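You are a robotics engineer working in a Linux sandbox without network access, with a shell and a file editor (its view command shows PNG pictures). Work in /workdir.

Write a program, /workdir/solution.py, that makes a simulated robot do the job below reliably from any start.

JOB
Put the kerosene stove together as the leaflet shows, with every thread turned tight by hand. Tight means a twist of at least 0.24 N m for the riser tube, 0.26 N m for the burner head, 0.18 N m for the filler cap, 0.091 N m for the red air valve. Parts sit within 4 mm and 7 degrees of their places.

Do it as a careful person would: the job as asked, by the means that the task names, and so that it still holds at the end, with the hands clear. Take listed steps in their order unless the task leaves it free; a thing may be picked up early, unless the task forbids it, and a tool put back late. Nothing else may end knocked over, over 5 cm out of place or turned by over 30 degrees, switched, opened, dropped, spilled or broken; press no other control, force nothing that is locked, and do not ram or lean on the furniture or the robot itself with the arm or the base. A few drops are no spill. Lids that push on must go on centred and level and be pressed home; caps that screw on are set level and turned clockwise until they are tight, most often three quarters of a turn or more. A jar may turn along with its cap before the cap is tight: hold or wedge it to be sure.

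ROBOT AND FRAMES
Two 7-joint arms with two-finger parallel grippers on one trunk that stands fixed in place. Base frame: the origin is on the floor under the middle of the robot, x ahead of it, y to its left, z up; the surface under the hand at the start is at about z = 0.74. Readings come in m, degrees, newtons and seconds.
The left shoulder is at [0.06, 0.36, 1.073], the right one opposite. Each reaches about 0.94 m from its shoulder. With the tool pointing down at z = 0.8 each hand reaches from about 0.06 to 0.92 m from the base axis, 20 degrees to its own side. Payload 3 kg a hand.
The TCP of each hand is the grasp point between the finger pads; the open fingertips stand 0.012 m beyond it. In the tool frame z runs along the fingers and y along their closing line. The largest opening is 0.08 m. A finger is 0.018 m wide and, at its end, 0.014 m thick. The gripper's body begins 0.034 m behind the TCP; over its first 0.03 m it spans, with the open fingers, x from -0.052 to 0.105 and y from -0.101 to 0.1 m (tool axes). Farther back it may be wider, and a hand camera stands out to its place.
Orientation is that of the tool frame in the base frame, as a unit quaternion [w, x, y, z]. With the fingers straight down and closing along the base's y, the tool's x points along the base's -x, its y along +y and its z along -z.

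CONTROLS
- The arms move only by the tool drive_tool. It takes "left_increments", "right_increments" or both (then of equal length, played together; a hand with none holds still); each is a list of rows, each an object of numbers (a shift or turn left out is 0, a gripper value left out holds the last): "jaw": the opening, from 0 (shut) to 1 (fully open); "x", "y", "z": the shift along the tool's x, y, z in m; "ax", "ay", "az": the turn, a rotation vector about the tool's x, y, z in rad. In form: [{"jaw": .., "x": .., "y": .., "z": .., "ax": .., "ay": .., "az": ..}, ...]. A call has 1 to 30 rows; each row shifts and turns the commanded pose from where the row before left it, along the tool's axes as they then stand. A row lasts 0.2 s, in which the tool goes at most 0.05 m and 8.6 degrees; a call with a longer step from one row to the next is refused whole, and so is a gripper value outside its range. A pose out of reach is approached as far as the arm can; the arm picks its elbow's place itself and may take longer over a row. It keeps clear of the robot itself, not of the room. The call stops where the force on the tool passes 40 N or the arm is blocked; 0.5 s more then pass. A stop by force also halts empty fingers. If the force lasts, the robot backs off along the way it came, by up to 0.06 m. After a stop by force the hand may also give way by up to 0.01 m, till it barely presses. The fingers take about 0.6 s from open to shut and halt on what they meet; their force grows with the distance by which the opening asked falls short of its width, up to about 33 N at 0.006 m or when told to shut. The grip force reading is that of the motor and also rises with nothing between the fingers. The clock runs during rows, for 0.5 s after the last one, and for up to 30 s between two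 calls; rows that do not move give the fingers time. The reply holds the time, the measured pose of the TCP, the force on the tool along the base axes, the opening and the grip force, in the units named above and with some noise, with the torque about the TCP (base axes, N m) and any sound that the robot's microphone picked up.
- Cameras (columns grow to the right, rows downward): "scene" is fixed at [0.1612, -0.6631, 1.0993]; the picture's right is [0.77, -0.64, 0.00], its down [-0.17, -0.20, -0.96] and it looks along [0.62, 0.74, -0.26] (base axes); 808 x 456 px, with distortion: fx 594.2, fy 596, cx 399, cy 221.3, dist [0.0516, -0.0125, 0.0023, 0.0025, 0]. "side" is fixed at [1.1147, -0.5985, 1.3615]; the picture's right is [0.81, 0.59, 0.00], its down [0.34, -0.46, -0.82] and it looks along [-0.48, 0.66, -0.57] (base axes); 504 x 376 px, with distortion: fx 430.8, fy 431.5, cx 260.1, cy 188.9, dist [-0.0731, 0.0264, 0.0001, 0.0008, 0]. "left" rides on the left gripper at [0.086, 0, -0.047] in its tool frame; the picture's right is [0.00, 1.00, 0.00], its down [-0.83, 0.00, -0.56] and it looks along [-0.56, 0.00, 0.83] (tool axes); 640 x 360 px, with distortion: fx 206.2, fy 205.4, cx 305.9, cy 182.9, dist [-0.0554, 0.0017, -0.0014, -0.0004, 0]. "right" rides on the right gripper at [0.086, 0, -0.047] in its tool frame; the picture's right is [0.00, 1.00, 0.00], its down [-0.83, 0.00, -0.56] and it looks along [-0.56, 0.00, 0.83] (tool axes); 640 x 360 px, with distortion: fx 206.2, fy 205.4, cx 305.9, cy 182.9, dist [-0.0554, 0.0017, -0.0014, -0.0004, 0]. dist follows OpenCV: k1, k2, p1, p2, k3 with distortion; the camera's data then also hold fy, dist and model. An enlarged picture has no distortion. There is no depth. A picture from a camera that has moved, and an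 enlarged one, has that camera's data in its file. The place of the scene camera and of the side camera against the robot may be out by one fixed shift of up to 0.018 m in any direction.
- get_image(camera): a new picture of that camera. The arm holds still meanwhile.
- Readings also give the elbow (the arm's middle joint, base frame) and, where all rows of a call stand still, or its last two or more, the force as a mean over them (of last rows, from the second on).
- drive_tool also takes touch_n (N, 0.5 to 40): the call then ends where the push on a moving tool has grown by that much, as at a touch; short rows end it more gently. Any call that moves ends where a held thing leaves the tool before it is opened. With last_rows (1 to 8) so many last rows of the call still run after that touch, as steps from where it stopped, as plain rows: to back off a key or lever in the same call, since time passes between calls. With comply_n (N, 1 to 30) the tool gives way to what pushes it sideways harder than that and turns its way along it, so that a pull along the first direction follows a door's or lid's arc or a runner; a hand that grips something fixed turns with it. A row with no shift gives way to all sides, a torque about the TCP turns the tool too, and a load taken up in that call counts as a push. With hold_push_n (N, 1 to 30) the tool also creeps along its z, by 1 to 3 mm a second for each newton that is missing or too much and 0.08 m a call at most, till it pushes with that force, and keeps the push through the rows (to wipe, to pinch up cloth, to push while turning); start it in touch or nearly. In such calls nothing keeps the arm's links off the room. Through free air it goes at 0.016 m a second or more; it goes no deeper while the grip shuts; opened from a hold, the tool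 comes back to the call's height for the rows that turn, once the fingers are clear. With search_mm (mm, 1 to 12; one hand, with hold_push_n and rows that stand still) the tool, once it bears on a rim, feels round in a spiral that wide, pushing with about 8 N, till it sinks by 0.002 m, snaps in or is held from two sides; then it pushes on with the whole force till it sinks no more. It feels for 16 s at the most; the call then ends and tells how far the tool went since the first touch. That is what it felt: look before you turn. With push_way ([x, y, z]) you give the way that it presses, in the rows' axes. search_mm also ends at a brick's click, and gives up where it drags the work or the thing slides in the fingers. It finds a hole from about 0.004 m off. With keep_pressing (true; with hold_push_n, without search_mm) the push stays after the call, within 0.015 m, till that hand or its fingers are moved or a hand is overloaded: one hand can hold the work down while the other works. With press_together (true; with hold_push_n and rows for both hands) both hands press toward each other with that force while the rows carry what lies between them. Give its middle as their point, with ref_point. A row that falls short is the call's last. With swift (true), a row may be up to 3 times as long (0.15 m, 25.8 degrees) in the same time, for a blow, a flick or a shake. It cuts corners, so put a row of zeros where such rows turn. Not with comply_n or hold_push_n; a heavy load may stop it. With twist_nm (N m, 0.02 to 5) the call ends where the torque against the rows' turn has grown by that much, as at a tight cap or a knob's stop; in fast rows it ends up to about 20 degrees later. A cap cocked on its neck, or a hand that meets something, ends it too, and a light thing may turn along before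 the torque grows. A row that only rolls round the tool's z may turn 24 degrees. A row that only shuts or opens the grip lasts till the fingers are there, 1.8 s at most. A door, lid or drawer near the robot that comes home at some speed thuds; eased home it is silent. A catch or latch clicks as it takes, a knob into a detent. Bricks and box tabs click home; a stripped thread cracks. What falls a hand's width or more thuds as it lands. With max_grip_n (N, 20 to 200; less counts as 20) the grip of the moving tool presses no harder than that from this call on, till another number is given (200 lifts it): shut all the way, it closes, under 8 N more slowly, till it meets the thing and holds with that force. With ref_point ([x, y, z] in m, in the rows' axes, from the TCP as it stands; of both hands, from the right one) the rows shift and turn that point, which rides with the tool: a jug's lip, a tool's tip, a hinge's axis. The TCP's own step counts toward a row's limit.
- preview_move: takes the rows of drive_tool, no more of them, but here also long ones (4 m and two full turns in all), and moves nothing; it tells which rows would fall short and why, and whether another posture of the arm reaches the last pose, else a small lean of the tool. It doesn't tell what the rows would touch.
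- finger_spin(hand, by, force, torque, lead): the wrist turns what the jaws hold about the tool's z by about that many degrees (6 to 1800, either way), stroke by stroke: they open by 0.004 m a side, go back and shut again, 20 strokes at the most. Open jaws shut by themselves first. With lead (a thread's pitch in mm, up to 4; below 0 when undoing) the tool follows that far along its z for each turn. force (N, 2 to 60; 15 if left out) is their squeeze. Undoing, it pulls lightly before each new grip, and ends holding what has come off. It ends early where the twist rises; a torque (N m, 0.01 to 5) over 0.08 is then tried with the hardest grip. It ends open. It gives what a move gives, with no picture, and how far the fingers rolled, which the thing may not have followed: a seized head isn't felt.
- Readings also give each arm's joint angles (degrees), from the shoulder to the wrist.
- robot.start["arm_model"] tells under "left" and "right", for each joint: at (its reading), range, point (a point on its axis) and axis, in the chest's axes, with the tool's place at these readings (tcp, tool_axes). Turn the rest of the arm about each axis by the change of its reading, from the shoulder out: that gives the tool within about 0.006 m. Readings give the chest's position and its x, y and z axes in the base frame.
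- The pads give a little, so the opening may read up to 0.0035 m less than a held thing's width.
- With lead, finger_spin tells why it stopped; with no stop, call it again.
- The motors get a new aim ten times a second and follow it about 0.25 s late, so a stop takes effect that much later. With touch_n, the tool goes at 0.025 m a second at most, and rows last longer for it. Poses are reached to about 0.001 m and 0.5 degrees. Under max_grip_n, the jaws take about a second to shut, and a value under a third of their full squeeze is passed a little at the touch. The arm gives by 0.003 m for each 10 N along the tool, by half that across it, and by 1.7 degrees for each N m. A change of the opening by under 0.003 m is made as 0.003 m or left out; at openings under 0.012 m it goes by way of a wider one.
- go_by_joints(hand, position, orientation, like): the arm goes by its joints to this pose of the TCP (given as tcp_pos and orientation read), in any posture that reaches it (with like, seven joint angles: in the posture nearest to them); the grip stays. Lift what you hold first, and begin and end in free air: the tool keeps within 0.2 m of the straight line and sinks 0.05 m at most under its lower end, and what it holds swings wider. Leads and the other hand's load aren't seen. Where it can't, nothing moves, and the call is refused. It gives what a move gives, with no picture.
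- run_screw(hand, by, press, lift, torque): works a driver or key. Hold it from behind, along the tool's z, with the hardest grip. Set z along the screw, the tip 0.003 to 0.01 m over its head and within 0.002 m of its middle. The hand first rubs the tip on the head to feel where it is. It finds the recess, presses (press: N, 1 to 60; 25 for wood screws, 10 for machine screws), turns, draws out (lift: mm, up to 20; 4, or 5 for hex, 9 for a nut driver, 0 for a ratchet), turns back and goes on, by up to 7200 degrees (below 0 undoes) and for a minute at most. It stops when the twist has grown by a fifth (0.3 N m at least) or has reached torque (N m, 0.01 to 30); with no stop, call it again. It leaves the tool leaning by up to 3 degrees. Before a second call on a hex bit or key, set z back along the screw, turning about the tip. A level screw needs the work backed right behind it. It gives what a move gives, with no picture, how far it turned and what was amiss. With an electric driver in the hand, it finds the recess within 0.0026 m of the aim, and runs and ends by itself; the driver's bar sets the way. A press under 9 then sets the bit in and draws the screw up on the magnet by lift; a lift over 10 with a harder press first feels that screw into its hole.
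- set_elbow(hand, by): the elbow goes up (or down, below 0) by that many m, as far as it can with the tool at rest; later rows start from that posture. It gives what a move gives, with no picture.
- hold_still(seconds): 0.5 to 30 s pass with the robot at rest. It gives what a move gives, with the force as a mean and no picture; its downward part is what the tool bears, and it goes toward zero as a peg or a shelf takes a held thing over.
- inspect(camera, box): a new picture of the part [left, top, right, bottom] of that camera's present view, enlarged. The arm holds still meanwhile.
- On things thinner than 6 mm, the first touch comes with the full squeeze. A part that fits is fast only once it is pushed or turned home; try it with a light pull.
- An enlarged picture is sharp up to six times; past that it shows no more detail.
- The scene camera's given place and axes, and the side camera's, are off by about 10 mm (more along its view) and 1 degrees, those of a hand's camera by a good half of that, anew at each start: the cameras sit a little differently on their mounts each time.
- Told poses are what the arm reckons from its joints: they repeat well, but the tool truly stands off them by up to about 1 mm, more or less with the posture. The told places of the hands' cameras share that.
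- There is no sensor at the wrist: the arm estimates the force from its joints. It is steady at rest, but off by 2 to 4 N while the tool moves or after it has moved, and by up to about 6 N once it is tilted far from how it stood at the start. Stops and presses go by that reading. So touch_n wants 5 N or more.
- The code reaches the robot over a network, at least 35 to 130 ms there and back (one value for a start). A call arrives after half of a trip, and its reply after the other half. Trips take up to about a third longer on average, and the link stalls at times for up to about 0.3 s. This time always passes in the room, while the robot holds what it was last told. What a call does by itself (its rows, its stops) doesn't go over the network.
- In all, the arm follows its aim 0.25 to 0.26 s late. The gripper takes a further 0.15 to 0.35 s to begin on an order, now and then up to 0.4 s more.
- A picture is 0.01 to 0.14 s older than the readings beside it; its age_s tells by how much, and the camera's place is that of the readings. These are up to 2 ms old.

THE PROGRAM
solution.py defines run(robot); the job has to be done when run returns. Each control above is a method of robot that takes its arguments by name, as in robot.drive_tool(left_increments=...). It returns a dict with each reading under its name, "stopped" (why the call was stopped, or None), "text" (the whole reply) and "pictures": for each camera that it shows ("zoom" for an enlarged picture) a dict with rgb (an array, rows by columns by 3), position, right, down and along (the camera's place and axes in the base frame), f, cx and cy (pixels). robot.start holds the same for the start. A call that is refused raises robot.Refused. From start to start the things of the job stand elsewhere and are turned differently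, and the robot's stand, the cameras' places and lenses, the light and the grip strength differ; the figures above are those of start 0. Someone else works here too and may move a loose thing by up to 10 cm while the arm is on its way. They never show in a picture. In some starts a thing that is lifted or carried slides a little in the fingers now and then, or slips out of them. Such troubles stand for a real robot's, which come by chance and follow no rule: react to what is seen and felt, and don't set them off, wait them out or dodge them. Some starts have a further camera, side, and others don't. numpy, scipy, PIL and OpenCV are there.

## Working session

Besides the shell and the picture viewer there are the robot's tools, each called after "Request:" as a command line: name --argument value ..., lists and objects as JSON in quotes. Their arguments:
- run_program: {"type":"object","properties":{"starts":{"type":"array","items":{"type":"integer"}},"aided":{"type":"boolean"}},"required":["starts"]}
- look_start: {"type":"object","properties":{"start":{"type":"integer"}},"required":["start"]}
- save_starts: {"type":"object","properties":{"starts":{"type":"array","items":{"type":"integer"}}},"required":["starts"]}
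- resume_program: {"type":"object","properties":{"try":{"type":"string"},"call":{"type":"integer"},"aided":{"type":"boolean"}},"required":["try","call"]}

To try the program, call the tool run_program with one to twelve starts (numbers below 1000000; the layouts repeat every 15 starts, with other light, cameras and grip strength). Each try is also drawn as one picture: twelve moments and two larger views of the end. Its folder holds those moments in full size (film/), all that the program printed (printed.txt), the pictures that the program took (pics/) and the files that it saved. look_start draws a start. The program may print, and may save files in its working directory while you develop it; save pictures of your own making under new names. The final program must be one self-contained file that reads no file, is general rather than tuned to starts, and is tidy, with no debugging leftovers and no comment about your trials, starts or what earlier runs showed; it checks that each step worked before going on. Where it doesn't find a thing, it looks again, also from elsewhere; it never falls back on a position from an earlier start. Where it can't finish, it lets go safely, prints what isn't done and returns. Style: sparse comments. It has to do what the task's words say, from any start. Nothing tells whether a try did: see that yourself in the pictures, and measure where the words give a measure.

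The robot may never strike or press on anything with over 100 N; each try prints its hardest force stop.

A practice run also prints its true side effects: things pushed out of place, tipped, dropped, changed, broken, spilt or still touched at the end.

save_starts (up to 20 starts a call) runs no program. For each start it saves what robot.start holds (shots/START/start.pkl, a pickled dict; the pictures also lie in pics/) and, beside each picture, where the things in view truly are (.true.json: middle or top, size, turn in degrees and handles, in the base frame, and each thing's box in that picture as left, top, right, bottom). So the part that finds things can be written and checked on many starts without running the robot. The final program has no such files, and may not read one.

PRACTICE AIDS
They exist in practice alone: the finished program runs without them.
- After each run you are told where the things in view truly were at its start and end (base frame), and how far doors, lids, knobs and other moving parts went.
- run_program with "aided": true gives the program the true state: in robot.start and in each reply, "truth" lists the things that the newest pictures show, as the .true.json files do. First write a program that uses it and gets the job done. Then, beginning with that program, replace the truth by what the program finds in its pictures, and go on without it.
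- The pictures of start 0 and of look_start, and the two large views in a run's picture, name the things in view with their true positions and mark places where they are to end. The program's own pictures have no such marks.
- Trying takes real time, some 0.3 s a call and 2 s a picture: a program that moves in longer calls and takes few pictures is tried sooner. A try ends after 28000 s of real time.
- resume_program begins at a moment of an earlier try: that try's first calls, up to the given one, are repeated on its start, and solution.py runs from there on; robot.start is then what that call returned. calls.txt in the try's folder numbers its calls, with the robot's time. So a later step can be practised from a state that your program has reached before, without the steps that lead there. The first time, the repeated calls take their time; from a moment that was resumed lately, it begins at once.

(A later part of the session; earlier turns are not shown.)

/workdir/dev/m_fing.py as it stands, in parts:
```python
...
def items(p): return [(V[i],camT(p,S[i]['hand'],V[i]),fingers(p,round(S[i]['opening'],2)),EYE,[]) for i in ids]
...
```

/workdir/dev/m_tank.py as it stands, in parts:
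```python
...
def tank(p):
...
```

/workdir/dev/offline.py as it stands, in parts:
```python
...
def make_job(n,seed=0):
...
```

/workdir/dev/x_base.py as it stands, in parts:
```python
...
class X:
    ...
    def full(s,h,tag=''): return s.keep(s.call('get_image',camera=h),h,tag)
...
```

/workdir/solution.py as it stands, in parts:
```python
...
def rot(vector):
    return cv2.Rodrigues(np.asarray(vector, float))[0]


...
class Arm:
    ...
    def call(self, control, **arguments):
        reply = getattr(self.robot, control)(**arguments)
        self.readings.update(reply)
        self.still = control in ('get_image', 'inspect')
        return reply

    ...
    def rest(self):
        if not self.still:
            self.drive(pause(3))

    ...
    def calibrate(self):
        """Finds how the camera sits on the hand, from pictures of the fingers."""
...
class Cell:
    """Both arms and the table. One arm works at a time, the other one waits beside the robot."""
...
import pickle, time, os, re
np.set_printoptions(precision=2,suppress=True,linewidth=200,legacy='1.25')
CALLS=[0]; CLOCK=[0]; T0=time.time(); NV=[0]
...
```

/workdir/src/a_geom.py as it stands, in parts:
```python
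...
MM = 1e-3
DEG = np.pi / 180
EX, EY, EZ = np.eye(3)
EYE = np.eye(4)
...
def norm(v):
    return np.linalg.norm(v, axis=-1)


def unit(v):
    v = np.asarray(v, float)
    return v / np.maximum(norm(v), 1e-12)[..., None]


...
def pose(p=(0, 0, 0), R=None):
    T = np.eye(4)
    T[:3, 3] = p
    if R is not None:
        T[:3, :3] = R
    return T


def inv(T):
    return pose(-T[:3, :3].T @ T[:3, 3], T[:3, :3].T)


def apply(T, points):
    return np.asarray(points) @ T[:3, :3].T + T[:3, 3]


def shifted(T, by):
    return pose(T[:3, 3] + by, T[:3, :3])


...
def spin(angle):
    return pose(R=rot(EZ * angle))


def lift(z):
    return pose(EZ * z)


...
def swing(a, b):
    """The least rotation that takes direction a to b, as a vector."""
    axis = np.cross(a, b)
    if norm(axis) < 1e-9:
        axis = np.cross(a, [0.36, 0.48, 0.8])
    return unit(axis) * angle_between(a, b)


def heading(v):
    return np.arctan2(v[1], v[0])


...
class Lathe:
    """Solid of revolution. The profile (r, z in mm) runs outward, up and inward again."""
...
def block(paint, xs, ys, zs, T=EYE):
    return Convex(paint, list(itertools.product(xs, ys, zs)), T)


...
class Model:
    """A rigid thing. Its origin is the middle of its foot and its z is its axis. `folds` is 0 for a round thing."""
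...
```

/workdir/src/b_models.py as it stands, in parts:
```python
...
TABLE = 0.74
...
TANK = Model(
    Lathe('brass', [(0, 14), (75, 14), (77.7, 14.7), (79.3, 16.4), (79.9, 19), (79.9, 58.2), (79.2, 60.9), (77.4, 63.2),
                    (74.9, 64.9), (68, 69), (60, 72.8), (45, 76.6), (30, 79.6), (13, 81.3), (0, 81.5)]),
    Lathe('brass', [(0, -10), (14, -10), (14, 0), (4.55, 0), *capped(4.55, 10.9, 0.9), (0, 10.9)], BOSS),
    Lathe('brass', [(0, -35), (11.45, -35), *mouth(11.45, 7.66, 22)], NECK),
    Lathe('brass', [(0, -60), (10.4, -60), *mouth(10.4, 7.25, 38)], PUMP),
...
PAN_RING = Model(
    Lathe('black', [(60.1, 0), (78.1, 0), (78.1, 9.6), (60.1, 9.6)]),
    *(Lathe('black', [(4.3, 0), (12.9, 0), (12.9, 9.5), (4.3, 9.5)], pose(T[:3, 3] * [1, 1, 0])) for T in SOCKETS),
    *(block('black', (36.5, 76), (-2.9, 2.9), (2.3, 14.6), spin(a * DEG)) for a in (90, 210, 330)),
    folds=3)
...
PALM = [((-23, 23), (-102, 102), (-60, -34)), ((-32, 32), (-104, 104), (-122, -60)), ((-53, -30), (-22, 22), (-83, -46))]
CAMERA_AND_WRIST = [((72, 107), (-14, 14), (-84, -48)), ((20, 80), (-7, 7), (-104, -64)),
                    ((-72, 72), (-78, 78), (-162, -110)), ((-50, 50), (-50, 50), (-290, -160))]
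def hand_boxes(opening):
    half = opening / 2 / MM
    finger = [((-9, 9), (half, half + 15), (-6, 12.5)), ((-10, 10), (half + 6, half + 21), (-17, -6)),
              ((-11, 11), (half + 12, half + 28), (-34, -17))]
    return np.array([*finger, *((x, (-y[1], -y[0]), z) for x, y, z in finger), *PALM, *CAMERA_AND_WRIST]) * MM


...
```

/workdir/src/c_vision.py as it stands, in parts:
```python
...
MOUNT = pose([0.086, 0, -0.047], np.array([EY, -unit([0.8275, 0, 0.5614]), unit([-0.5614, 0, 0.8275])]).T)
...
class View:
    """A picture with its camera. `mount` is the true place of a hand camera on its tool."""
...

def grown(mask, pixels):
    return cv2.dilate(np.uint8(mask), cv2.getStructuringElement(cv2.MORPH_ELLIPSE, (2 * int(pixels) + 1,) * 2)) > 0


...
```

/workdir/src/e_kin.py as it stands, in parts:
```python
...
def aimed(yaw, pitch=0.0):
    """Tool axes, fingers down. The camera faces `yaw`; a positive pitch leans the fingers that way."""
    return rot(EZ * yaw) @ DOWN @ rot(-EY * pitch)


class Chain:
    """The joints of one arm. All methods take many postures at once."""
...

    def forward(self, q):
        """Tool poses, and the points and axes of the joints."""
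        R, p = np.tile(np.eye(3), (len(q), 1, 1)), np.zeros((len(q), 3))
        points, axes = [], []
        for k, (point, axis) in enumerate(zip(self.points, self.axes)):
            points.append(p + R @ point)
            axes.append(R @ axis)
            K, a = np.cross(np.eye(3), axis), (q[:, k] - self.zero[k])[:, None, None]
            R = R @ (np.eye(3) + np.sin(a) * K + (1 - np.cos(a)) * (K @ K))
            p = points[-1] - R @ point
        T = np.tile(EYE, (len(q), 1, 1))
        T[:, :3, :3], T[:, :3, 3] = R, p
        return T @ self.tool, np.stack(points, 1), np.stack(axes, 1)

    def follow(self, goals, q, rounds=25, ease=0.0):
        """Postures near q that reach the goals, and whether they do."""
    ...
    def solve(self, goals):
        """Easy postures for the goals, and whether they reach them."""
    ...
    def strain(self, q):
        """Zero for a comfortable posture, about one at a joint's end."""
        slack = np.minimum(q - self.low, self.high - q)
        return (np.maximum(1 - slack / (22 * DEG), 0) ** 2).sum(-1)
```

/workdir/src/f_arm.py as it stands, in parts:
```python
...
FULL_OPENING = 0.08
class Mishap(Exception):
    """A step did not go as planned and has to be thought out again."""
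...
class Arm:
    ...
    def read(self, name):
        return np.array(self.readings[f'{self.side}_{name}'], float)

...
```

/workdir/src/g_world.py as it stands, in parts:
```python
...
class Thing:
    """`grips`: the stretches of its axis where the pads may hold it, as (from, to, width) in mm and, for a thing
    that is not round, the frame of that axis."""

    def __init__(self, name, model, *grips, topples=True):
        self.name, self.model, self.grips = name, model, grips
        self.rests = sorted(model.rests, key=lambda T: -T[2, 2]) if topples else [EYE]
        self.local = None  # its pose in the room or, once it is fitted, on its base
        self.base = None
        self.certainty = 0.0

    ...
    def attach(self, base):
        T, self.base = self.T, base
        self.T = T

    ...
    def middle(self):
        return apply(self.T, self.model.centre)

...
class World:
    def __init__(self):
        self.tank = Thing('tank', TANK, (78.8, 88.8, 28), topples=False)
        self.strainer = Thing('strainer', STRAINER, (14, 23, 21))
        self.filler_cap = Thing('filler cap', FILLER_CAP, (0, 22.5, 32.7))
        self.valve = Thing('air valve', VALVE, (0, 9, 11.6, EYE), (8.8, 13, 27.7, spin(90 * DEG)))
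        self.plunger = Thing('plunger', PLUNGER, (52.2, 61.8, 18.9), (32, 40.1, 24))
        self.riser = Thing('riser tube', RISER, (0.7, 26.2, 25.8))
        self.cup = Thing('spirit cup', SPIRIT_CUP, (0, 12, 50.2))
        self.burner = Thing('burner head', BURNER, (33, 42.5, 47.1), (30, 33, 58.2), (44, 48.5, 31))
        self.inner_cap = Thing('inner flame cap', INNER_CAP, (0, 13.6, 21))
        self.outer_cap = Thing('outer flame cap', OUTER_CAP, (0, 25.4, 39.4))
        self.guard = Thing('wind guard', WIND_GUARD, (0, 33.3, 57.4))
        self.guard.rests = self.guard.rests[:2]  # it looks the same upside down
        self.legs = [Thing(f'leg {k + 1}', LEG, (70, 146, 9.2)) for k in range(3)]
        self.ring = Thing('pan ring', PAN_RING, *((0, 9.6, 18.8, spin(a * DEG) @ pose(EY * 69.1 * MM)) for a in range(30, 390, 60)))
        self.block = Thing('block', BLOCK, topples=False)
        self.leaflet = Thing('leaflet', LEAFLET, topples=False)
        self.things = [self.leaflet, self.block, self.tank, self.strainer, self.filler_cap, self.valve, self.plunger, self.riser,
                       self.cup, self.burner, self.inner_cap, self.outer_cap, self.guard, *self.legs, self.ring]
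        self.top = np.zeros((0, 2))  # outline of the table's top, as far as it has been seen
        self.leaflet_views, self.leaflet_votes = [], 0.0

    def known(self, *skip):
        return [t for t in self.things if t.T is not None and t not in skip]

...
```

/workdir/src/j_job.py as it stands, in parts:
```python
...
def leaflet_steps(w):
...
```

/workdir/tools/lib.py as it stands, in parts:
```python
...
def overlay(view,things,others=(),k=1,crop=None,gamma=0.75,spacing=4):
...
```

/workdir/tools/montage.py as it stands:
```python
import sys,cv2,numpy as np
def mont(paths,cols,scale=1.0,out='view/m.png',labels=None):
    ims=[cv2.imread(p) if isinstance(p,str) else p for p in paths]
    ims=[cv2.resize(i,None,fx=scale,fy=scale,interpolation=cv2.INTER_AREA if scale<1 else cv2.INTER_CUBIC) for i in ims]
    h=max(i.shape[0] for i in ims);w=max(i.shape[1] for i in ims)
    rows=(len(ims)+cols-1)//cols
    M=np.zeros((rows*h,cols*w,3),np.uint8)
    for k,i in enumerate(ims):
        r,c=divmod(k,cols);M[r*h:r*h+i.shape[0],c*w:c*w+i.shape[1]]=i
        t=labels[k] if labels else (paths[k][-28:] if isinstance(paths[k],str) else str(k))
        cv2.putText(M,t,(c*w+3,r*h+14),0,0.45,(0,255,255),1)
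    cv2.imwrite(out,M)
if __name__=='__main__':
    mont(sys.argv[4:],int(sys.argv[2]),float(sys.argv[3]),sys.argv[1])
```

```bash
cd /workdir && cp -r src /tmp/src_old && python3 - <<'E'
import pickle,numpy as np
s=pickle.load(open('shots/1/start.pkl','rb'))
m=s['arm_model']['left']
for k in m: print(k,np.array(m[k]).round(3).tolist())
E
cat > src/h_plan.py <<'E'


# ---------------------------------------------------------------- choosing grasps and ways

TURNS = np.arange(24) * 15 * DEG
PAD_MIDDLE, PAD_HALF = 3.2 * MM, 7.5 * MM
STAND_OFF = 0.07
BERTHS = np.array([1, 2.5, 4.5, 9, 16, 26]) * MM
HAND = ((slice(0, 6), 4 * MM, 0), (slice(6, 11), 10 * MM, 2), (slice(11, 13), 14 * MM, 3))  # boxes, spacing of points, berth
MARGINS = np.concatenate([[BERTHS[berth]] * (boxes.stop - boxes.start) for boxes, _, berth in HAND])

Grasp = collections.namedtuple('Grasp', 'cost G width pitch kind')
Transfer = collections.namedtuple('Transfer', 'cost arm grasp source goal pick place')


def ajar(width):
    return min(width + 12 * MM, FULL_OPENING)


def backing(T):
    """The way in which the open hand comes to a pose and leaves it."""
    return unit(EZ - T[..., :3, 2])


def over_table(tools, opening):
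    """How far the hand is above the table, beyond its margins."""
    boxes, up = hand_boxes(opening), tools[..., 2, :3]
    lowest = up @ boxes.mean(2).T - np.abs(up) @ np.ptp(boxes, axis=2).T / 2
    return tools[..., 2, 3] - TABLE + (lowest - MARGINS).min(-1)


@functools.lru_cache(32)
def hand_points(opening):
    return [np.concatenate([block('grey', *box).cloud(step) for box in hand_boxes(opening)[boxes] / MM]) for boxes, step, _ in HAND]


class Relief:
    """Height maps of the table with what is on it, widened by each of the berths."""
    CELL, CORNER, SHAPE = 2 * MM, (0.3, -0.9), (500, 900)

    def __init__(self, cloud):
        heights = np.full(self.SHAPE, TABLE, np.float32)
        np.maximum.at(heights.reshape(-1), self.cells(*cloud.T[:2]), cloud[:, 2].astype(np.float32))
        heights = cv2.morphologyEx(heights, cv2.MORPH_CLOSE, np.ones((7, 7), np.uint8))
        self.maps = [cv2.dilate(heights, disc(round(b / self.CELL))).ravel() + np.float32(b) for b in BERTHS]

    def cells(self, x, y):
        i, j = (np.clip(((v - c) / self.CELL).astype(np.int32), 0, n - 1) for v, c, n in zip((x, y), self.CORNER, self.SHAPE))
        return i * self.SHAPE[1] + j

    def gaps(self, poses, points, berths):
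        """For each berth and pose, the least height of the points over the map."""
        x, y, z = np.float32(poses[:, :3]).transpose(1, 0, 2) @ np.float32(np.c_[points, np.ones(len(points))].T)
        cells = self.cells(x, y)
        return np.array([(z - self.maps[b][cells]).min(1) for b in berths])

    def hand_gap(self, tools, opening, berth=0):
        return np.min([self.gaps(tools, points, [max(least, berth)])[0]
                       for points, (*_, least) in zip(hand_points(round(opening, 3)), HAND)], 0)

    def crowding(self, tools, opening):
        """A cost for how near the hand is to things; infinite where it touches."""
        cost = np.zeros(len(tools))
        for points, (*_, least) in zip(hand_points(round(opening, 3)), HAND):
            gaps = self.gaps(tools, points, range(least, least + 3))
            cost += np.where(gaps[0] < 0, np.inf, [0.3, 0.12] @ np.clip(-gaps[1:] / (3 * MM), 0, 1))
        return cost

    def forearm_gap(self, joints):
        a, b = joints[:, 3, None, None], joints[:, 5, None, None]
        aside = unit(np.cross(b - a, EZ))
        angles = np.linspace(-1.5, 1.5, 5)[:, None]
        points = a + np.linspace(0.3, 1, 8)[:, None, None] * (b - a) + 0.05 * (np.sin(angles) * aside - np.cos(angles) * EZ)
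        return (points[..., 2] - self.maps[-1][self.cells(points[..., 0], points[..., 1])]).min((1, 2))


@functools.lru_cache(None)
def grasps(model, grips):
    """Ways to hold a thing, best first. G is the tool's pose in the thing's frame."""
    out = []
    for rank, (low, high, width, *place) in enumerate(grips):
        frame = spin(place[0] * DEG) @ pose(EY * place[1] * MM) if place else EYE
        cloud = apply(inv(frame), model.cloud)
        boxes = hand_boxes(width * MM + 1.6 * MM) + np.r_[[0.5 * MM] * 6, MARGINS[6:]][:, None, None] * [-1, 1]
        line = np.linspace(low, high, int(high - low) * 2) * MM
        pitches = np.arange(-40, 41, 10) if model in (TANK, PAN_RING) else np.arange(-170, 181, 10)
        for pitch, e, h in itertools.product(pitches * DEG, np.array([0, 4, -4, 8, -8]) * MM,
                                             np.arange(high + 8, max(low - 4, high - 32), -1.5) * MM):
            if e and not 25 * DEG < abs(pitch) < 155 * DEG:
                continue
            G = pose([e, 0, h], aimed(0, pitch))
            reach = np.abs((line[:, None] * EZ - G[:3, 3]) @ G[:3, :3]).max(1)
            length = (reach < PAD_HALF).sum() * 0.5
            G = G @ lift(-PAD_MIDDLE)
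            if length < min(4, high - low - 0.5):
                continue
            x, y, z = apply(inv(G), cloud).T
            if not any(((x > x0) & (x < x1) & (y > y0) & (y < y1) & (z > z0) & (z < z1)).any() for (x0, x1), (y0, y1), (z0, z1) in boxes):
                cost = (4 / length + 0.5 * (reach.min() / PAD_HALF) ** 2 + abs(pitch) + 25 * abs(e) + 0.3 * rank * (not place)
                        + 3 * abs(h - high * MM))
                out += [Grasp(cost, frame @ spin(a) @ G, width * MM, pitch, (rank, a, pitch)) for a in (0, np.pi)[:1 + bool(place)]]
    return sorted(out, key=lambda g: g.cost)


class Site:
    """Poses of a thing, to be taken from or put at. `way`: the direction in which it leaves them."""

    def __init__(self, poses, relief, way=EZ, costs=0.0):
        self.poses, self.relief, self.way = np.array(poses), relief, way
        self.costs = costs + np.zeros(len(poses))
        self.rated = {}

    def off_table(self, some):
        """For each grasp and pose, whether the hand points down and clears the table."""
        tools, widths = self.poses @ np.array([g.G for g in some])[:, None], np.array([g.width for g in some])
        out = tools[..., 2, 2] < -0.45
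        for width in set(widths):
            out[widths == width] &= over_table(tools[widths == width], ajar(width)) > 0.7 * MM
        return out

    def rate(self, arm, some):
        """For each grasp and pose, the cost of the arm's holding the thing there, and its posture."""
        new = [g for g in some if (arm, id(g)) not in self.rated]
        if new:
            tools = self.poses @ np.array([g.G for g in new])[:, None]
            costs = np.where(self.off_table(new) & arm.chain.may_reach(tools), self.costs, np.inf)
            for g, T, cost in zip(new, tools, costs):
                k = np.flatnonzero(np.isfinite(cost))
                cost[k] += self.relief.crowding(T[k], ajar(g.width))
                for ways in (backing(T), np.tile(self.way, (len(T), 1)))[:1 + (self.way[2] < 0.99)]:
                    for back in (0.025, STAND_OFF):
                        k = np.flatnonzero(np.isfinite(cost))
                        cost[k[self.relief.hand_gap(shifted(T[k], back * ways[k]), ajar(g.width)) < 0]] = np.inf
            q, free = np.zeros((*costs.shape, 7)), np.isfinite(costs)
            if free.any():
                q[free], ok = arm.chain.solve(tools[free])
                ok &= arm.chain.follow(shifted(tools[free], 0.04 * self.way), q[free], 8)[1]
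                ok &= self.relief.forearm_gap(arm.chain.forward(q[free])[1]) > 0
                costs[free] += np.where(ok, 0.5 * arm.chain.strain(q[free]), np.inf)
            self.rated.update({(arm, id(g)): rating for g, rating in zip(new, zip(costs, q))})
        return map(np.array, zip(*(self.rated[arm, id(g)] for g in some)))


def spun(thing, T):
    """The poses in which a thing looks just as it does in T."""
    if thing.model.folds:
        return [T]
    return [T @ spin(heading(T[2, :2]) * (abs(T[2, 2]) < 0.95) + a) for a in TURNS]


def shortlist(thing, *sites):
    """Of each kind of grasp that clears the table at the sites, the best one and the shallowest one."""
    kinds, some = collections.defaultdict(list), grasps(thing.model, thing.grips)
    for site in sites:
        some = list(itertools.compress(some, site.off_table(some).any(1))) if some else []
    for g in some:
        kinds[g.kind].append(g)
    depth = lambda g: g.G[:3, 3] @ g.G[:3, 2] + 4 * MM * g.cost
    return list({id(g): g for kind in kinds.values() for g in (kind[0], min(kind, key=depth))}.values())


def best_transfer(arms, thing, source, goal):
    """The cheapest way to take the thing from one site to the other, or None."""
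    best = None
    for arm in arms:
        some = shortlist(thing, source, goal)
        some = list(itertools.compress(some, np.isfinite(next(source.rate(arm, some))).any(1))) if some else []
        if some:
            (picks, q_pick), (places, q_place) = source.rate(arm, some), goal.rate(arm, some)
            costs = [g.cost for g in some] + picks.min(1) + places.min(1)
            k = costs.argmin()
            i, j = picks[k].argmin(), places[k].argmin()
            if costs[k] < (best.cost if best else np.inf):
                best = Transfer(costs[k], arm, some[k], source.poses[i], goal.poses[j], q_pick[k, i], q_place[k, j])
    return best


def way_gaps(arm, a, b, relief, load, berth):
    """The least gap at each point of the way from posture a to b. `load`: points of what the hand holds."""
    count = int(np.abs((b - a) * [1, 1, 1, 1, 0.5, 0.5, 0.25]).max() / (0.6 * DEG)) + 2
    tools, joints, _ = arm.chain.forward(np.linspace(a, b, count))
    return np.min([relief.hand_gap(tools, arm.opening, berth), relief.forearm_gap(joints), relief.gaps(tools, load, [berth])[0]], 0)


def raised(arm, q, level):
    T = arm.chain.forward(q[None])[0][0]
    inward = unit((arm.chain.shoulder - T[:3, 3]) * [1, 1, 0])
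    goals = np.array([shifted(T, EZ * (level - T[2, 3]) + inward * d) for d in (0, 0.02, 0.05, 0.09)])
    found, ok = arm.chain.follow(goals, np.tile(q, (len(goals), 1)))
    return found[ok.argmax()] if ok.any() else q


def route(arm, q, relief, load):
    """Postures that lead to q: up, across and down, no higher than need be."""
    level = arm.chain.forward(np.array([arm.q, q]))[0][:, 2, 3].max()
    for rise in (0, 0.025, 0.05, 0.08, 0.12, 0.17, 0.23, 0.3):
        a, b = (raised(arm, end, level + rise) for end in (arm.q, q))
        legs = (way_gaps(arm, end, top, relief, load, 0) for end, top in ((arm.q, a), (q, b)))
        if way_gaps(arm, a, b, relief, load, 4).min() > 0 and all(g.min() > min(g[0] - 2 * MM, 0) for g in legs):
            return [a, b, q]
    raise Mishap('there is no free way for the arm')
E
python3 - <<'E'
import re
def sub(f,a,b):
    s=open(f).read(); assert a in s,(f,a); open(f,'w').write(s.replace(a,b))
sub('src/a_geom.py',"""    return pose(T[:3, 3] + by, T[:3, :3])
""","""    T = np.array(T)
    T[..., :3, 3] += by
    return T
""")
sub('src/c_vision.py',"""def grown(mask, pixels):
    return cv2.dilate(np.uint8(mask), cv2.getStructuringElement(cv2.MORPH_ELLIPSE, (2 * int(pixels) + 1,) * 2)) > 0
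""","""def disc(radius):
    return cv2.getStructuringElement(cv2.MORPH_ELLIPSE, (2 * int(radius) + 1,) * 2)


def grown(mask, pixels):
    return cv2.dilate(np.uint8(mask), disc(pixels)) > 0
""")
sub('src/g_world.py',"(0, 9, 11.6, EYE), (8.8, 13, 27.7, spin(90 * DEG))","(0, 9, 11.6, 0, 0), (8.8, 13, 27.7, 90, 0)")
sub('src/g_world.py',"(0, 9.6, 18.8, spin(a * DEG) @ pose(EY * 69.1 * MM))","(0, 9.6, 18.8, a, 69.1)")
sub('src/g_world.py',"that is not round, the frame of that axis.","that is not round, the turn of the grip in degrees and its distance from the axis.")
E
```

```text
at [9.32, -2.93, 5.7, 116.92, 0.35, 66.14, 14.93]
range [[-164.0, 164.0], [-99.0, 99.0], [-164.0, 164.0], [6.0, 174.0], [-164.0, 164.0], [-33.0, 179.0], [-209.0, 119.0]]
point [[0.06, 0.36, 0.0], [0.06, 0.36, 0.0], [0.044, 0.363, 0.316], [0.124, 0.341, 0.32], [0.495, 0.242, 0.239], [0.495, 0.242, 0.239], [0.58, 0.22, 0.132]]
axis [[0.0, 0.0, -1.0], [0.162, 0.987, 0.0], [0.05, -0.008, -0.999], [0.259, 0.966, 0.005], [-0.883, 0.235, 0.407], [0.257, 0.966, -0.0], [0.002, -0.0, 1.0]]Traceback (most recent call last):
  File "<stdin>", line 4, in <module>
numpy._core._exceptions._UFuncOutputCastingError: Cannot cast ufunc 'multiply' output from dtype('float64') to dtype('bool') with casting rule 'same_kind'
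```

```bash
cd /workdir && cat > tools/sub.py <<'E'
def sub(f,a,b):
    f='/workdir/src/'+f; s=open(f).read(); assert s.count(a)==1,(f,s.count(a),a); open(f,'w').write(s.replace(a,b))
E
python3 - <<'E'
exec(open('tools/sub.py').read())
sub('e_kin.py',"""    def forward(self, q):""","""    def may_reach(self, goals):
        \"\"\"A quick test by the length of the arm.\"\"\"
        wrist = apply(inv(self.tool), self.points[4])
        shoulder = np.einsum('...ji,...j->...i', goals[..., :3, :3], self.shoulder - goals[..., :3, 3])
        span = np.hypot(norm(shoulder[..., :2]) - norm(wrist[:2]), shoulder[..., 2] - wrist[2])
        return span < norm(self.points[[1, 4]] - self.points[3]).sum()

    def forward(self, q):""")
E
cat > dev/t_plan1.py <<'E'
exec(open('/workdir/dev/offline.py').read())
for n in map(int,sys.argv[1:]):
    job=make_job(n); w=job.world; out=[]; t0=time.time()
    for st in leaflet_steps(w):
        p=st.part; R=Relief(w.cloud(p)); seat=st.host.T@st.seat
        turns=TURNS[::8] if p is w.ring else TURNS
        goal=Site([seat@spin(a) for a in turns],R,seat[:3,2]); src=Site(spun(p,p.T),R)
        tr=best_transfer(job.arms.values(),p,src,goal)
        if tr: out.append(f'{p.name[:7]}:{tr.arm.side[0]}{tr.cost:.1f}/{tr.grasp.pitch/DEG:.0f}')
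        else:
            sl=shortlist(p,src); sg=shortlist(p,goal)
            out.append(f'{p.name.upper()}['+''.join(a.side[0]*bool(np.isfinite(next(src.rate(a,sl))).any()) for a in job.arms.values())+'>'+''.join(a.side[0]*bool(np.isfinite(next(goal.rate(a,sg))).any()) for a in job.arms.values())+']')
        p.T=seat@(spin(.3) if p is not w.ring else EYE); p.attach(w.tank)
    print(n,w.tank.T[:2,3].round(2),round(time.time()-t0),' '.join(out),flush=True)
E
export OMP_NUM_THREADS=1 OPENBLAS_NUM_THREADS=1; (timeout 550 python3 dev/t_plan1.py 0 1 2 3 4 5 6 7 > /tmp/a.txt 2>&1 &) ; timeout 550 python3 dev/t_plan1.py 8 9 10 11 12 13 14 > /tmp/b.txt 2>&1; sleep 20; cat /tmp/a.txt /tmp/b.txt
```

```text
0 [0.66 0.04] 11 straine:l0.6/0 filler :l0.3/0 AIR VALVE[l>lr] PLUNGER[>lr] RISER TUBE[lr>lr] SPIRIT CUP[>lr] burner :r0.7/0 inner f:r1.4/10 outer f:l0.8/0 wind gu:r0.3/0 leg 1:r0.5/-10 leg 2:r0.3/0 leg 3:r0.3/0 pan rin:l0.9/0
1 [ 0.67 -0.02] 6 straine:l0.6/0 filler :l1.7/-10 AIR VALVE[>lr] plunger:r0.8/-20 riser t:r2.1/40 SPIRIT CUP[>lr] BURNER HEAD[>lr] inner f:l0.7/0 outer f:r0.3/0 wind gu:r1.1/10 leg 1:r0.3/0 leg 2:r0.3/0 leg 3:r0.3/0 pan rin:l0.9/0
2 [0.71 0.05] 6 straine:l0.7/-10 filler :l0.4/0 AIR VALVE[l>lr] plunger:l0.5/0 RISER TUBE[lr>lr] spirit :r0.6/0 burner :r0.6/0 inner f:r0.7/0 outer f:r1.1/0 wind gu:r0.3/0 leg 1:r0.8/-30 leg 2:r0.8/-20 leg 3:r0.5/-10 pan rin:l0.9/0
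3 [0.81 0.18] 4 straine:l0.5/0 filler :l0.3/0 AIR VALVE[lr>lr] PLUNGER[>l] RISER TUBE[r>l] spirit :l0.6/0 BURNER HEAD[>lr] inner f:r2.3/-50 outer f:l0.3/0 wind gu:l0.5/10 leg 1:l0.9/30 leg 2:r1.0/40 leg 3:r0.6/20 pan rin:l0.9/0
4 [0.67 0.11] 6 straine:l0.5/0 filler :l0.6/-10 AIR VALVE[l>lr] plunger:r0.7/0 RISER TUBE[lr>lr] spirit :r0.6/0 BURNER HEAD[>lr] inner f:r0.8/0 outer f:l0.5/-10 wind gu:l0.3/0 leg 1:r0.6/10 leg 2:r0.6/-20 leg 3:r0.3/0 pan rin:l0.9/0
5 [ 0.69 -0.04] 5 straine:l0.5/0 filler :l2.4/-30 AIR VALVE[l>lr] plunger:r0.9/-20 riser t:r2.5/-60 spirit :l0.6/0 burner :r0.6/0 INNER FLAME CAP[>lr] OUTER FLAME CAP[>lr] wind gu:r0.4/0 leg 1:r0.4/0 leg 2:r0.3/0 leg 3:r0.3/0 pan rin:l0.9/0
6 [0.62 0.03] 6 straine:l0.6/0 filler :l0.5/-10 AIR VALVE[l>lr] plunger:r1.4/-40 RISER TUBE[r>lr] spirit :r0.8/0 burner :r0.6/0 inner f:l1.1/20 outer f:r0.3/0 wind gu:r0.4/0 leg 1:r0.3/0 leg 2:r0.3/0 leg 3:r0.3/0 pan rin:l0.9/0
7 [0.75 0.18] 5 straine:l1.1/10 filler :l0.3/0 AIR VALVE[l>l] plunger:l0.7/-10 RISER TUBE[>lr] spirit :r1.5/-30 BURNER HEAD[>lr] inner f:l0.7/0 outer f:l0.3/0 wind gu:l0.4/0 leg 1:l0.6/20 leg 2:l0.6/20 leg 3:l0.8/30 pan rin:l0.9/0
8 [0.8  0.07] 10 straine:l0.6/-10 filler :l0.5/-10 AIR VALVE[l>lr] plunger:r0.9/20 RISER TUBE[l>lr] spirit :l0.6/0 BURNER HEAD[>lr] inner f:r1.1/20 outer f:l0.4/0 wind gu:r1.1/30 leg 1:r0.3/0 leg 2:l0.9/-30 leg 3:l0.8/30 pan rin:l0.9/0
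9 [0.66 0.13] 5 straine:l0.5/0 filler :l0.4/0 AIR VALVE[l>lr] plunger:r1.6/-50 RISER TUBE[l>lr] spirit :l1.2/0 BURNER HEAD[>lr] inner f:r0.8/0 outer f:l0.4/0 wind gu:r0.3/0 leg 1:l0.6/10 leg 2:r0.5/10 leg 3:r0.6/-20 pan rin:l0.9/0
10 [0.7  0.17] 5 straine:l0.5/0 filler :l0.4/0 AIR VALVE[l>lr] PLUNGER[r>l] RISER TUBE[>lr] spirit :l0.6/0 burner :r0.9/-10 INNER FLAME CAP[>lr] outer f:l0.5/-10 wind gu:l0.7/10 leg 1:r0.6/-20 leg 2:r0.3/0 leg 3:r1.4/-40 pan rin:l0.9/0
11 [ 0.71 -0.05] 4 straine:l0.5/0 filler :l0.3/0 AIR VALVE[l>lr] plunger:r0.7/10 riser t:l2.2/40 spirit :r0.6/0 burner :r0.6/0 inner f:r1.2/-20 OUTER FLAME CAP[>lr] wind gu:r0.3/0 leg 1:r0.3/0 leg 2:r0.4/0 leg 3:r0.3/0 pan rin:l0.9/0
12 [ 0.65 -0.16] 4 straine:l0.8/20 filler :r0.3/0 AIR VALVE[l>lr] plunger:r0.6/-10 riser t:r1.9/-60 spirit :r0.9/0 BURNER HEAD[>lr] INNER FLAME CAP[>lr] outer f:r0.3/0 wind gu:r0.3/0 leg 1:r0.3/0 leg 2:r0.3/0 leg 3:r0.3/0 pan rin:l0.9/0
13 [0.73 0.02] 4 straine:l0.6/-10 filler :l0.4/0 AIR VALVE[l>lr] PLUNGER[>lr] riser t:l2.0/-60 spirit :l1.0/10 burner :r1.1/10 inner f:r1.4/20 OUTER FLAME CAP[>lr] wind gu:r0.4/0 leg 1:r0.6/-20 leg 2:r0.3/0 leg 3:r0.3/0 pan rin:l0.9/0
14 [0.74 0.12] 4 straine:l0.6/0 filler :l0.3/0 AIR VALVE[l>lr] plunger:l1.0/-20 RISER TUBE[r>lr] SPIRIT CUP[>lr] burner :r1.7/-40 inner f:l0.9/-10 outer f:l0.3/0 wind gu:r0.5/-10 leg 1:r0.5/-10 leg 2:r0.6/-20 leg 3:r1.2/-30 pan rin:l0.9/0
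```

```bash
cd /workdir && cat > dev/t_plan2.py <<'E'
exec(open('/workdir/dev/offline.py').read())
def can(job,p,*skip):
    w=job.world; src=Site(spun(p,p.T),Relief(w.cloud(p,*skip))); sl=shortlist(p,src)
    return min(next(src.rate(a,sl)).min() for a in job.arms.values())<99
for n in map(int,sys.argv[1:]):
    job=make_job(n); w=job.world
    for st in leaflet_steps(w):
        p=st.part; seat=st.host.T@st.seat
        if not can(job,p):
            d=min(norm(p.middle[:2]-a.chain.shoulder[:2]) for a in job.arms.values())
            free=can(job,p,*w.things)
            groups={t.name:[t] for t in w.known(p) if not t.fitted and norm(t.middle-p.middle)<0.35 and t not in w.legs}
            groups['tank']=[w.tank]+[t for t in w.things if t.fitted]; groups['legs']=w.legs
            print(n,p.name,p.middle[:2].round(3),round(d,3),'free' if free else 'OUT OF REACH',[k for k,g in groups.items() if free and can(job,p,*g)],flush=True)
        p.T=seat@(spin(.3) if p is not w.ring else EYE); p.attach(w.tank)
E
export OMP_NUM_THREADS=1 OPENBLAS_NUM_THREADS=1; (timeout 550 python3 dev/t_plan2.py 0 1 2 3 4 5 6 7 > /tmp/a.txt 2>&1 &) ; timeout 550 python3 dev/t_plan2.py 8 9 10 11 12 13 14 > /tmp/b.txt 2>&1; sleep 15; cat /tmp/a.txt /tmp/b.txt
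```

```text
0 plunger [ 0.93 -0.2 ] 0.88 free ['legs']
0 spirit cup [ 0.84 -0.08] 0.825 free ['tank', 'legs']
1 air valve [0.81 0.12] 0.784 OUT OF REACH []
1 spirit cup [ 0.82 -0.04] 0.819 free ['tank']
1 burner head [ 0.86 -0.15] 0.83 free ['tank', 'legs']
3 plunger [0.86 0.01] 0.876 free ['tank', 'legs']
3 burner head [ 0.9  -0.12] 0.874 free ['legs']
4 burner head [0.88 0.  ] 0.897 free ['tank', 'legs']
5 inner flame cap [ 0.81 -0.16] 0.773 free ['tank', 'legs']
5 outer flame cap [ 0.91 -0.12] 0.88 free ['tank']
7 riser tube [0.6  0.24] 0.553 free ['tank']
7 burner head [ 0.92 -0.11] 0.894 free ['legs']
8 burner head [ 0.87 -0.1 ] 0.85 free ['tank', 'legs']
9 burner head [0.9  0.07] 0.891 free ['tank']
10 riser tube [0.86 0.21] 0.818 free ['tank']
10 inner flame cap [ 0.89 -0.09] 0.872 free ['legs']
11 outer flame cap [ 0.93 -0.3 ] 0.87 free ['legs']
12 burner head [ 0.96 -0.39] 0.897 free ['legs']
12 inner flame cap [ 0.88 -0.1 ] 0.859 free ['tank']
13 plunger [ 0.88 -0.05] 0.879 free ['tank']
13 outer flame cap [ 0.92 -0.27] 0.868 free ['legs']
14 spirit cup [ 0.76 -0.03] 0.776 free ['tank', 'legs']
```

```bash
cd /workdir && cat > dev/t_map.py <<'E'
exec(open('/workdir/dev/offline.py').read())
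def draw(job,k=560):
    w=job.world; im=np.full((int(.55*k),int(1.2*k),3),235,np.uint8)
    px=lambda p:(int((0.6-p[1])*k),int((1.07-p[0])*k))
    cv2.line(im,px((.551,-.6)),px((.551,.6)),(0,0,0),1)
    for a in job.arms.values():
        for r in (.795,.88): cv2.circle(im,px(a.chain.shoulder),int(r*k),(190,190,190),1)
    col=dict(zip(w.things,[(200,200,200),(90,140,190),(0,190,220),(120,120,120),(0,140,160),(0,0,255),(30,60,110),(0,160,0),(60,120,255),(150,0,150),(255,180,120),(0,0,0),(255,0,0),(0,0,0),(0,0,0),(0,0,0),(60,60,60)]))
    for t in w.known():
        for p in apply(t.T,t.model.cloud): cv2.circle(im,px(p),1,col[t],-1)
    return im
if __name__=='__main__':
    mont([draw(make_job(n),430) for n in range(15)],3,1,'view/m.png',[str(n) for n in range(15)])
E
python3 dev/t_map.py
```

```text
(no output)
```

View /workdir/view/m.png

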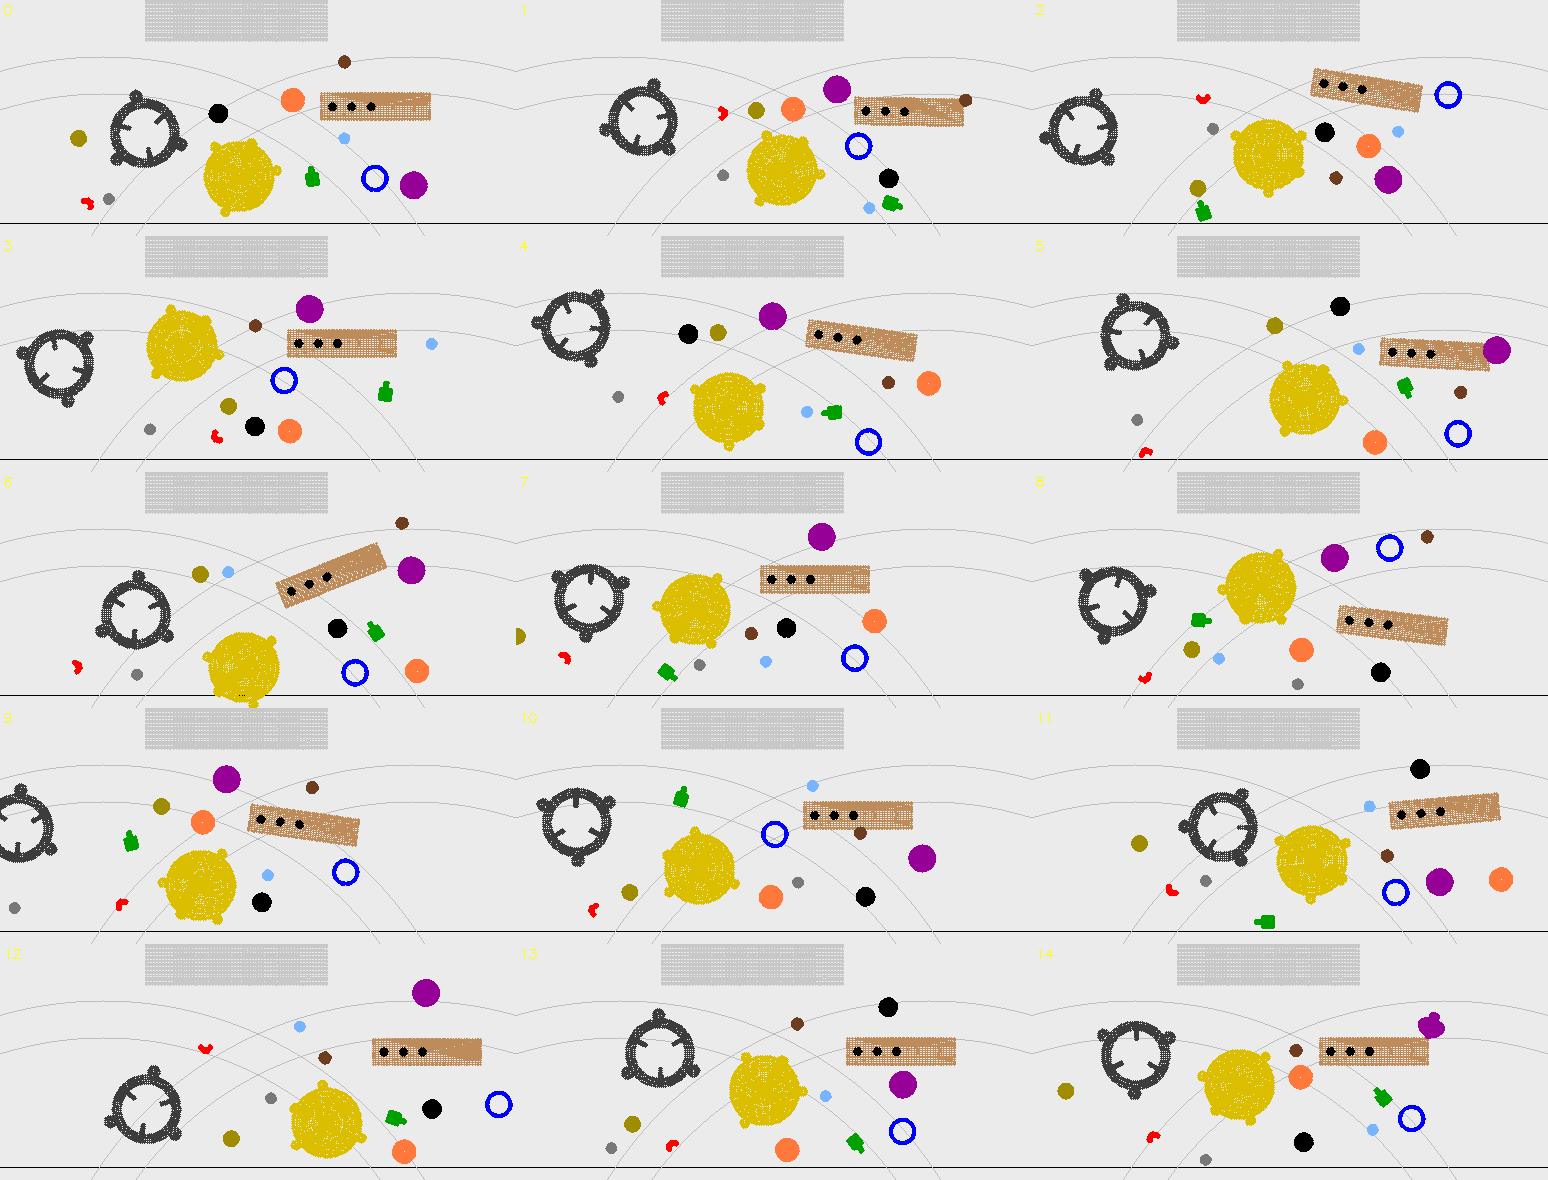

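```bash
cd /workdir
cat dev/m_hand.py; ls runs/00[1-7]*/ runs/008_start20 | head -80; python3 - <<'E'
import cv2,glob
for n in range(15):
    print(n,[ (f.split('_')[-1][:-4],cv2.imread(f).shape[:2]) for f in sorted(glob.glob(f'shots/{n}/pics/*s*e.png'))])
E
```

```text
exec(open('/workdir/tools/lib.py').read())
B=[((-32,32),(-102,102),(-104,-34)),((-52,-25),(-20,20),(-95,-50)),((66,106),(-16,16),(-70,-30)),((20,80),(-8,8),(-95,-55)),((-45,45),(-45,45),(-260,-100))]
ims=[]
for k in (0,1):
    p,T=pickle.load(open(f'runs/007_start0/hand{k}.pkl','rb'))
    v=View(p); v.T=pose(p['position'],np.array([p[a] for a in('right','down','along')]).T)
    F,q=locate([v],fingers(0.08),[T],[0.03,0.03,0],[0.02,0.02,0.002,1e-3,1e-3,1e-3],axes=v.T[:3,:3],tries=6); print(q,(F-T)[:3,3]/MM)
    M=Model(*[block('x',*b) for b in B],*fingers(0.08).solids)
    ims.append(overlay(v,[(M,F)],k=1.5,spacing=4))
cv2.imwrite('view/m.png',np.vstack(ims))
runs/002_start7/:
calls.txt
film
film.png
pics
printed.txt
solution.py

runs/003_start13/:
calls.txt
film
film.png
pics
printed.txt
solution.py

runs/004_start13/:
calls.txt
film
film.png
pics
printed.txt
shots.pkl
solution.py

runs/005_start13/:
calls.txt
film
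film.png
pics
printed.txt
shots.pkl
solution.py

runs/006_start13/:
calls.txt
film
film.png
pics
printed.txt
shots.pkl
solution.py

runs/007_start0/:
calls.txt
film
film.png
hand0.pkl
hand1.pkl
hand2.pkl
pics
printed.txt
shots.pk
solution.py

runs/007_start15/:
calls.txt
film
film.png
hand0.pkl
hand1.pkl
hand2.pkl
pics
printed.txt
shots.pk
solution.py

runs/007_start30/:
calls.txt
film
film.png
hand0.pkl
hand1.pkl
hand2.pkl
pics
printed.txt
shots.pk
solution.py

runs/008_start20:
0 [('scene', (456, 808)), ('side', (376, 504))]
1 [('scene', (456, 808)), ('side', (376, 504))]
2 [('scene', (456, 808)), ('side', (376, 504))]
3 [('scene', (456, 808)), ('side', (376, 504))]
4 [('scene', (456, 808)), ('side', (376, 504))]
5 [('scene', (456, 808)), ('side', (376, 504))]
6 [('scene', (456, 808)), ('side', (376, 504))]
7 [('scene', (456, 808)), ('side', (376, 504))]
8 [('scene', (456, 808)), ('side', (376, 504))]
9 [('scene', (456, 808)), ('side', (376, 504))]
10 [('scene', (456, 808)), ('side', (376, 504))]
11 [('scene', (456, 808)), ('side', (376, 504))]
12 [('scene', (456, 808)), ('side', (376, 504))]
13 [('scene', (456, 808)), ('side', (376, 504))]
14 [('scene', (456, 808)), ('side', (376, 504))]
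```

```bash
cd /workdir && cat > dev/e6.py <<'E'

import pickle
def dbg(*a,**k): pass
def run(robot):
    job=Cell(robot); L,R=job.arms['left'],job.arms['right']; out=[]
    L.calibrate()
    def go(arm,T):
        q,ok=arm.chain.solve([T]); print(ok,q/DEG); arm.go(T,q[0])
    def shot(tag):
        L.rest(); p=L.call('get_image',camera='left')['pictures']['left']; out.append((tag,p,L.mount,R.T,R.q))
        for c in ('scene','side'):
            try: p=L.call('get_image',camera=c)['pictures'][c]; out.append((c,p,None,R.T,R.q))
            except robot.Refused: pass
    go(R,pose([0.8,-0.25,1.0],aimed(0,20*DEG)))
    go(L,pose([0.68,0.12,1.02],aimed(-90*DEG,20*DEG)@rot(EZ*0)))
    go(L,pose([0.68,0.12,1.02],aimed(90*DEG,-50*DEG)))
    shot('side')
    go(R,pose([0.8,-0.25,1.0],aimed(90*DEG,0)))
    shot('side')
    go(R,pose([0.8,-0.25,1.0],aimed(170*DEG,-20*DEG)))
    shot('side')
    pickle.dump((out,robot.start['arm_model'],robot.start['chest position'],robot.start['chest axes']),open('arm.pkl','wb'))
E
UPTO=y; cat src/[a-i]*.py dev/e6.py > solution.py; sed -i 's/np.set_printoptions//' solution.py; python3 -m py_compile solution.py && rm -rf __pycache__
```

```text
(no output)
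```

Request:
run_program --starts '[2]' --aided true

```text
start 2: the program ran to its end; ended at 25 s after 22 calls; force stops 0; side effects: none; picture: runs/013_start2/film.png
truly, at the start (base frame, m): stove tank middle [0.701, 0.05, 0.798], turned -90.0 degrees; fuel strainer middle [0.77, 0.179, 0.751], turned -147.0 degrees; pump plunger middle [0.656, -0.107, 0.772], turned 53.0 degrees; copper spirit cup middle [0.73, -0.183, 0.746], turned -166.0 degrees; inner flame cap middle [0.764, -0.252, 0.747], turned 66.0 degrees; outer flame cap middle [0.762, -0.081, 0.753], turned -53.0 degrees; wind guard middle [0.849, -0.368, 0.757], turned -40.0 degrees; stove leg middle [0.876, -0.079, 0.828], turned -99.0 degrees; stove leg middle [0.868, -0.123, 0.828], turned -99.0 degrees; stove leg middle [0.861, -0.168, 0.828], turned -99.0 degrees; pan ring middle [0.777, 0.477, 0.747], turned 71.0 degrees; filler cap middle [0.632, 0.214, 0.756], turned -179.0 degrees; red air valve middle [0.84, 0.202, 0.746], turned -77.0 degrees; riser tube middle [0.581, 0.203, 0.753], turned -111.0 degrees; burner head middle [0.652, -0.229, 0.77], turned 1.0 degrees
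truly, at the end (base frame, m): stove tank middle [0.701, 0.05, 0.798], turned -90.0 degrees; fuel strainer middle [0.77, 0.179, 0.751], turned -147.0 degrees; pump plunger middle [0.656, -0.107, 0.772], turned 53.0 degrees; copper spirit cup middle [0.73, -0.183, 0.746], turned -166.0 degrees; inner flame cap middle [0.764, -0.252, 0.747], turned 66.0 degrees; outer flame cap middle [0.762, -0.081, 0.753], turned -53.0 degrees; wind guard middle [0.849, -0.368, 0.757], turned -40.0 degrees; stove leg middle [0.876, -0.079, 0.828], turned -99.0 degrees; stove leg middle [0.868, -0.123, 0.828], turned -99.0 degrees; stove leg middle [0.861, -0.168, 0.828], turned -99.0 degrees; pan ring middle [0.777, 0.477, 0.747], turned 71.0 degrees; filler cap middle [0.632, 0.214, 0.756], turned -179.0 degrees; red air valve middle [0.84, 0.202, 0.746], turned -77.0 degrees; riser tube middle [0.581, 0.203, 0.753], turned -111.0 degrees; burner head middle [0.652, -0.229, 0.77], turned 1.0 degrees; parts block middle [0.86, -0.177, 0.753], turned -99.0 degrees
[ True] [[10.13296471 29.81390696 -1.57178194 93.39307848 -3.76125707 37.09267397
  11.52863326]]
[ True] [[ 12.51432643  20.10763214   5.17075752 101.38753142  21.42984379
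   54.40932134 -84.67073909]]
[ True] [[  0.46768081  21.27898343  12.00643721 105.33798681  56.0117152
   57.53078394  67.8516281 ]]
[ True] [[ 8.42824665e+00  4.11798053e+01 -2.68561898e-03  6.81975638e+01
  -7.50927591e-03  7.06250990e+01 -8.15547725e+01]]
[ True] [[  12.01886198   30.16563953   -3.24231908   92.53504748   -7.91148076
    38.69541375 -155.13024702]]
```

```bash
cd /workdir && cat > dev/m_arm.py <<'E'
exec(open('/workdir/tools/lib.py').read())
out,am,cp,ca=pickle.load(open('runs/013_start2/arm.pkl','rb'))
ch=Chain(am['right'],pose(cp,np.array(ca).T))
def rod(a,b,r):
    return (Model(Lathe('x',[(0,0),(r,0),(r,norm(b-a)/MM),(0,norm(b-a)/MM)])),pose(a,rot(swing(EZ,b-a))))
ims=[]
for tag,p,mount,T,q in out:
    v=View(p,mount if mount is not None else MOUNT)
    if mount is None: v.T=pose(p['position'],np.array([p[a] for a in('right','down','along')]).T)
    _,P,A=ch.forward(q[None]); P,A=P[0],A[0]
    f=unit(P[4]-P[3]); 
    things=[(Model(*[block('x',*b) for b in PALM+CAMERA_AND_WRIST[:2]]),T),rod(apply(T,EZ*-.11),apply(T,EZ*-.29),45),rod(P[5]-A[5]*.05,P[5]+A[5]*.13,50),rod(P[3],P[4],55)]
    im=overlay(v,things,k=1.25 if mount is not None else 1,spacing=4)
    if tag!='scene': ims.append(cv2.resize(im,(800,int(800*im.shape[0]/im.shape[1])))[:450])
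mont(ims,2,1,'view/m.png')
E
python3 dev/m_arm.py
```

```text
(no output)
```

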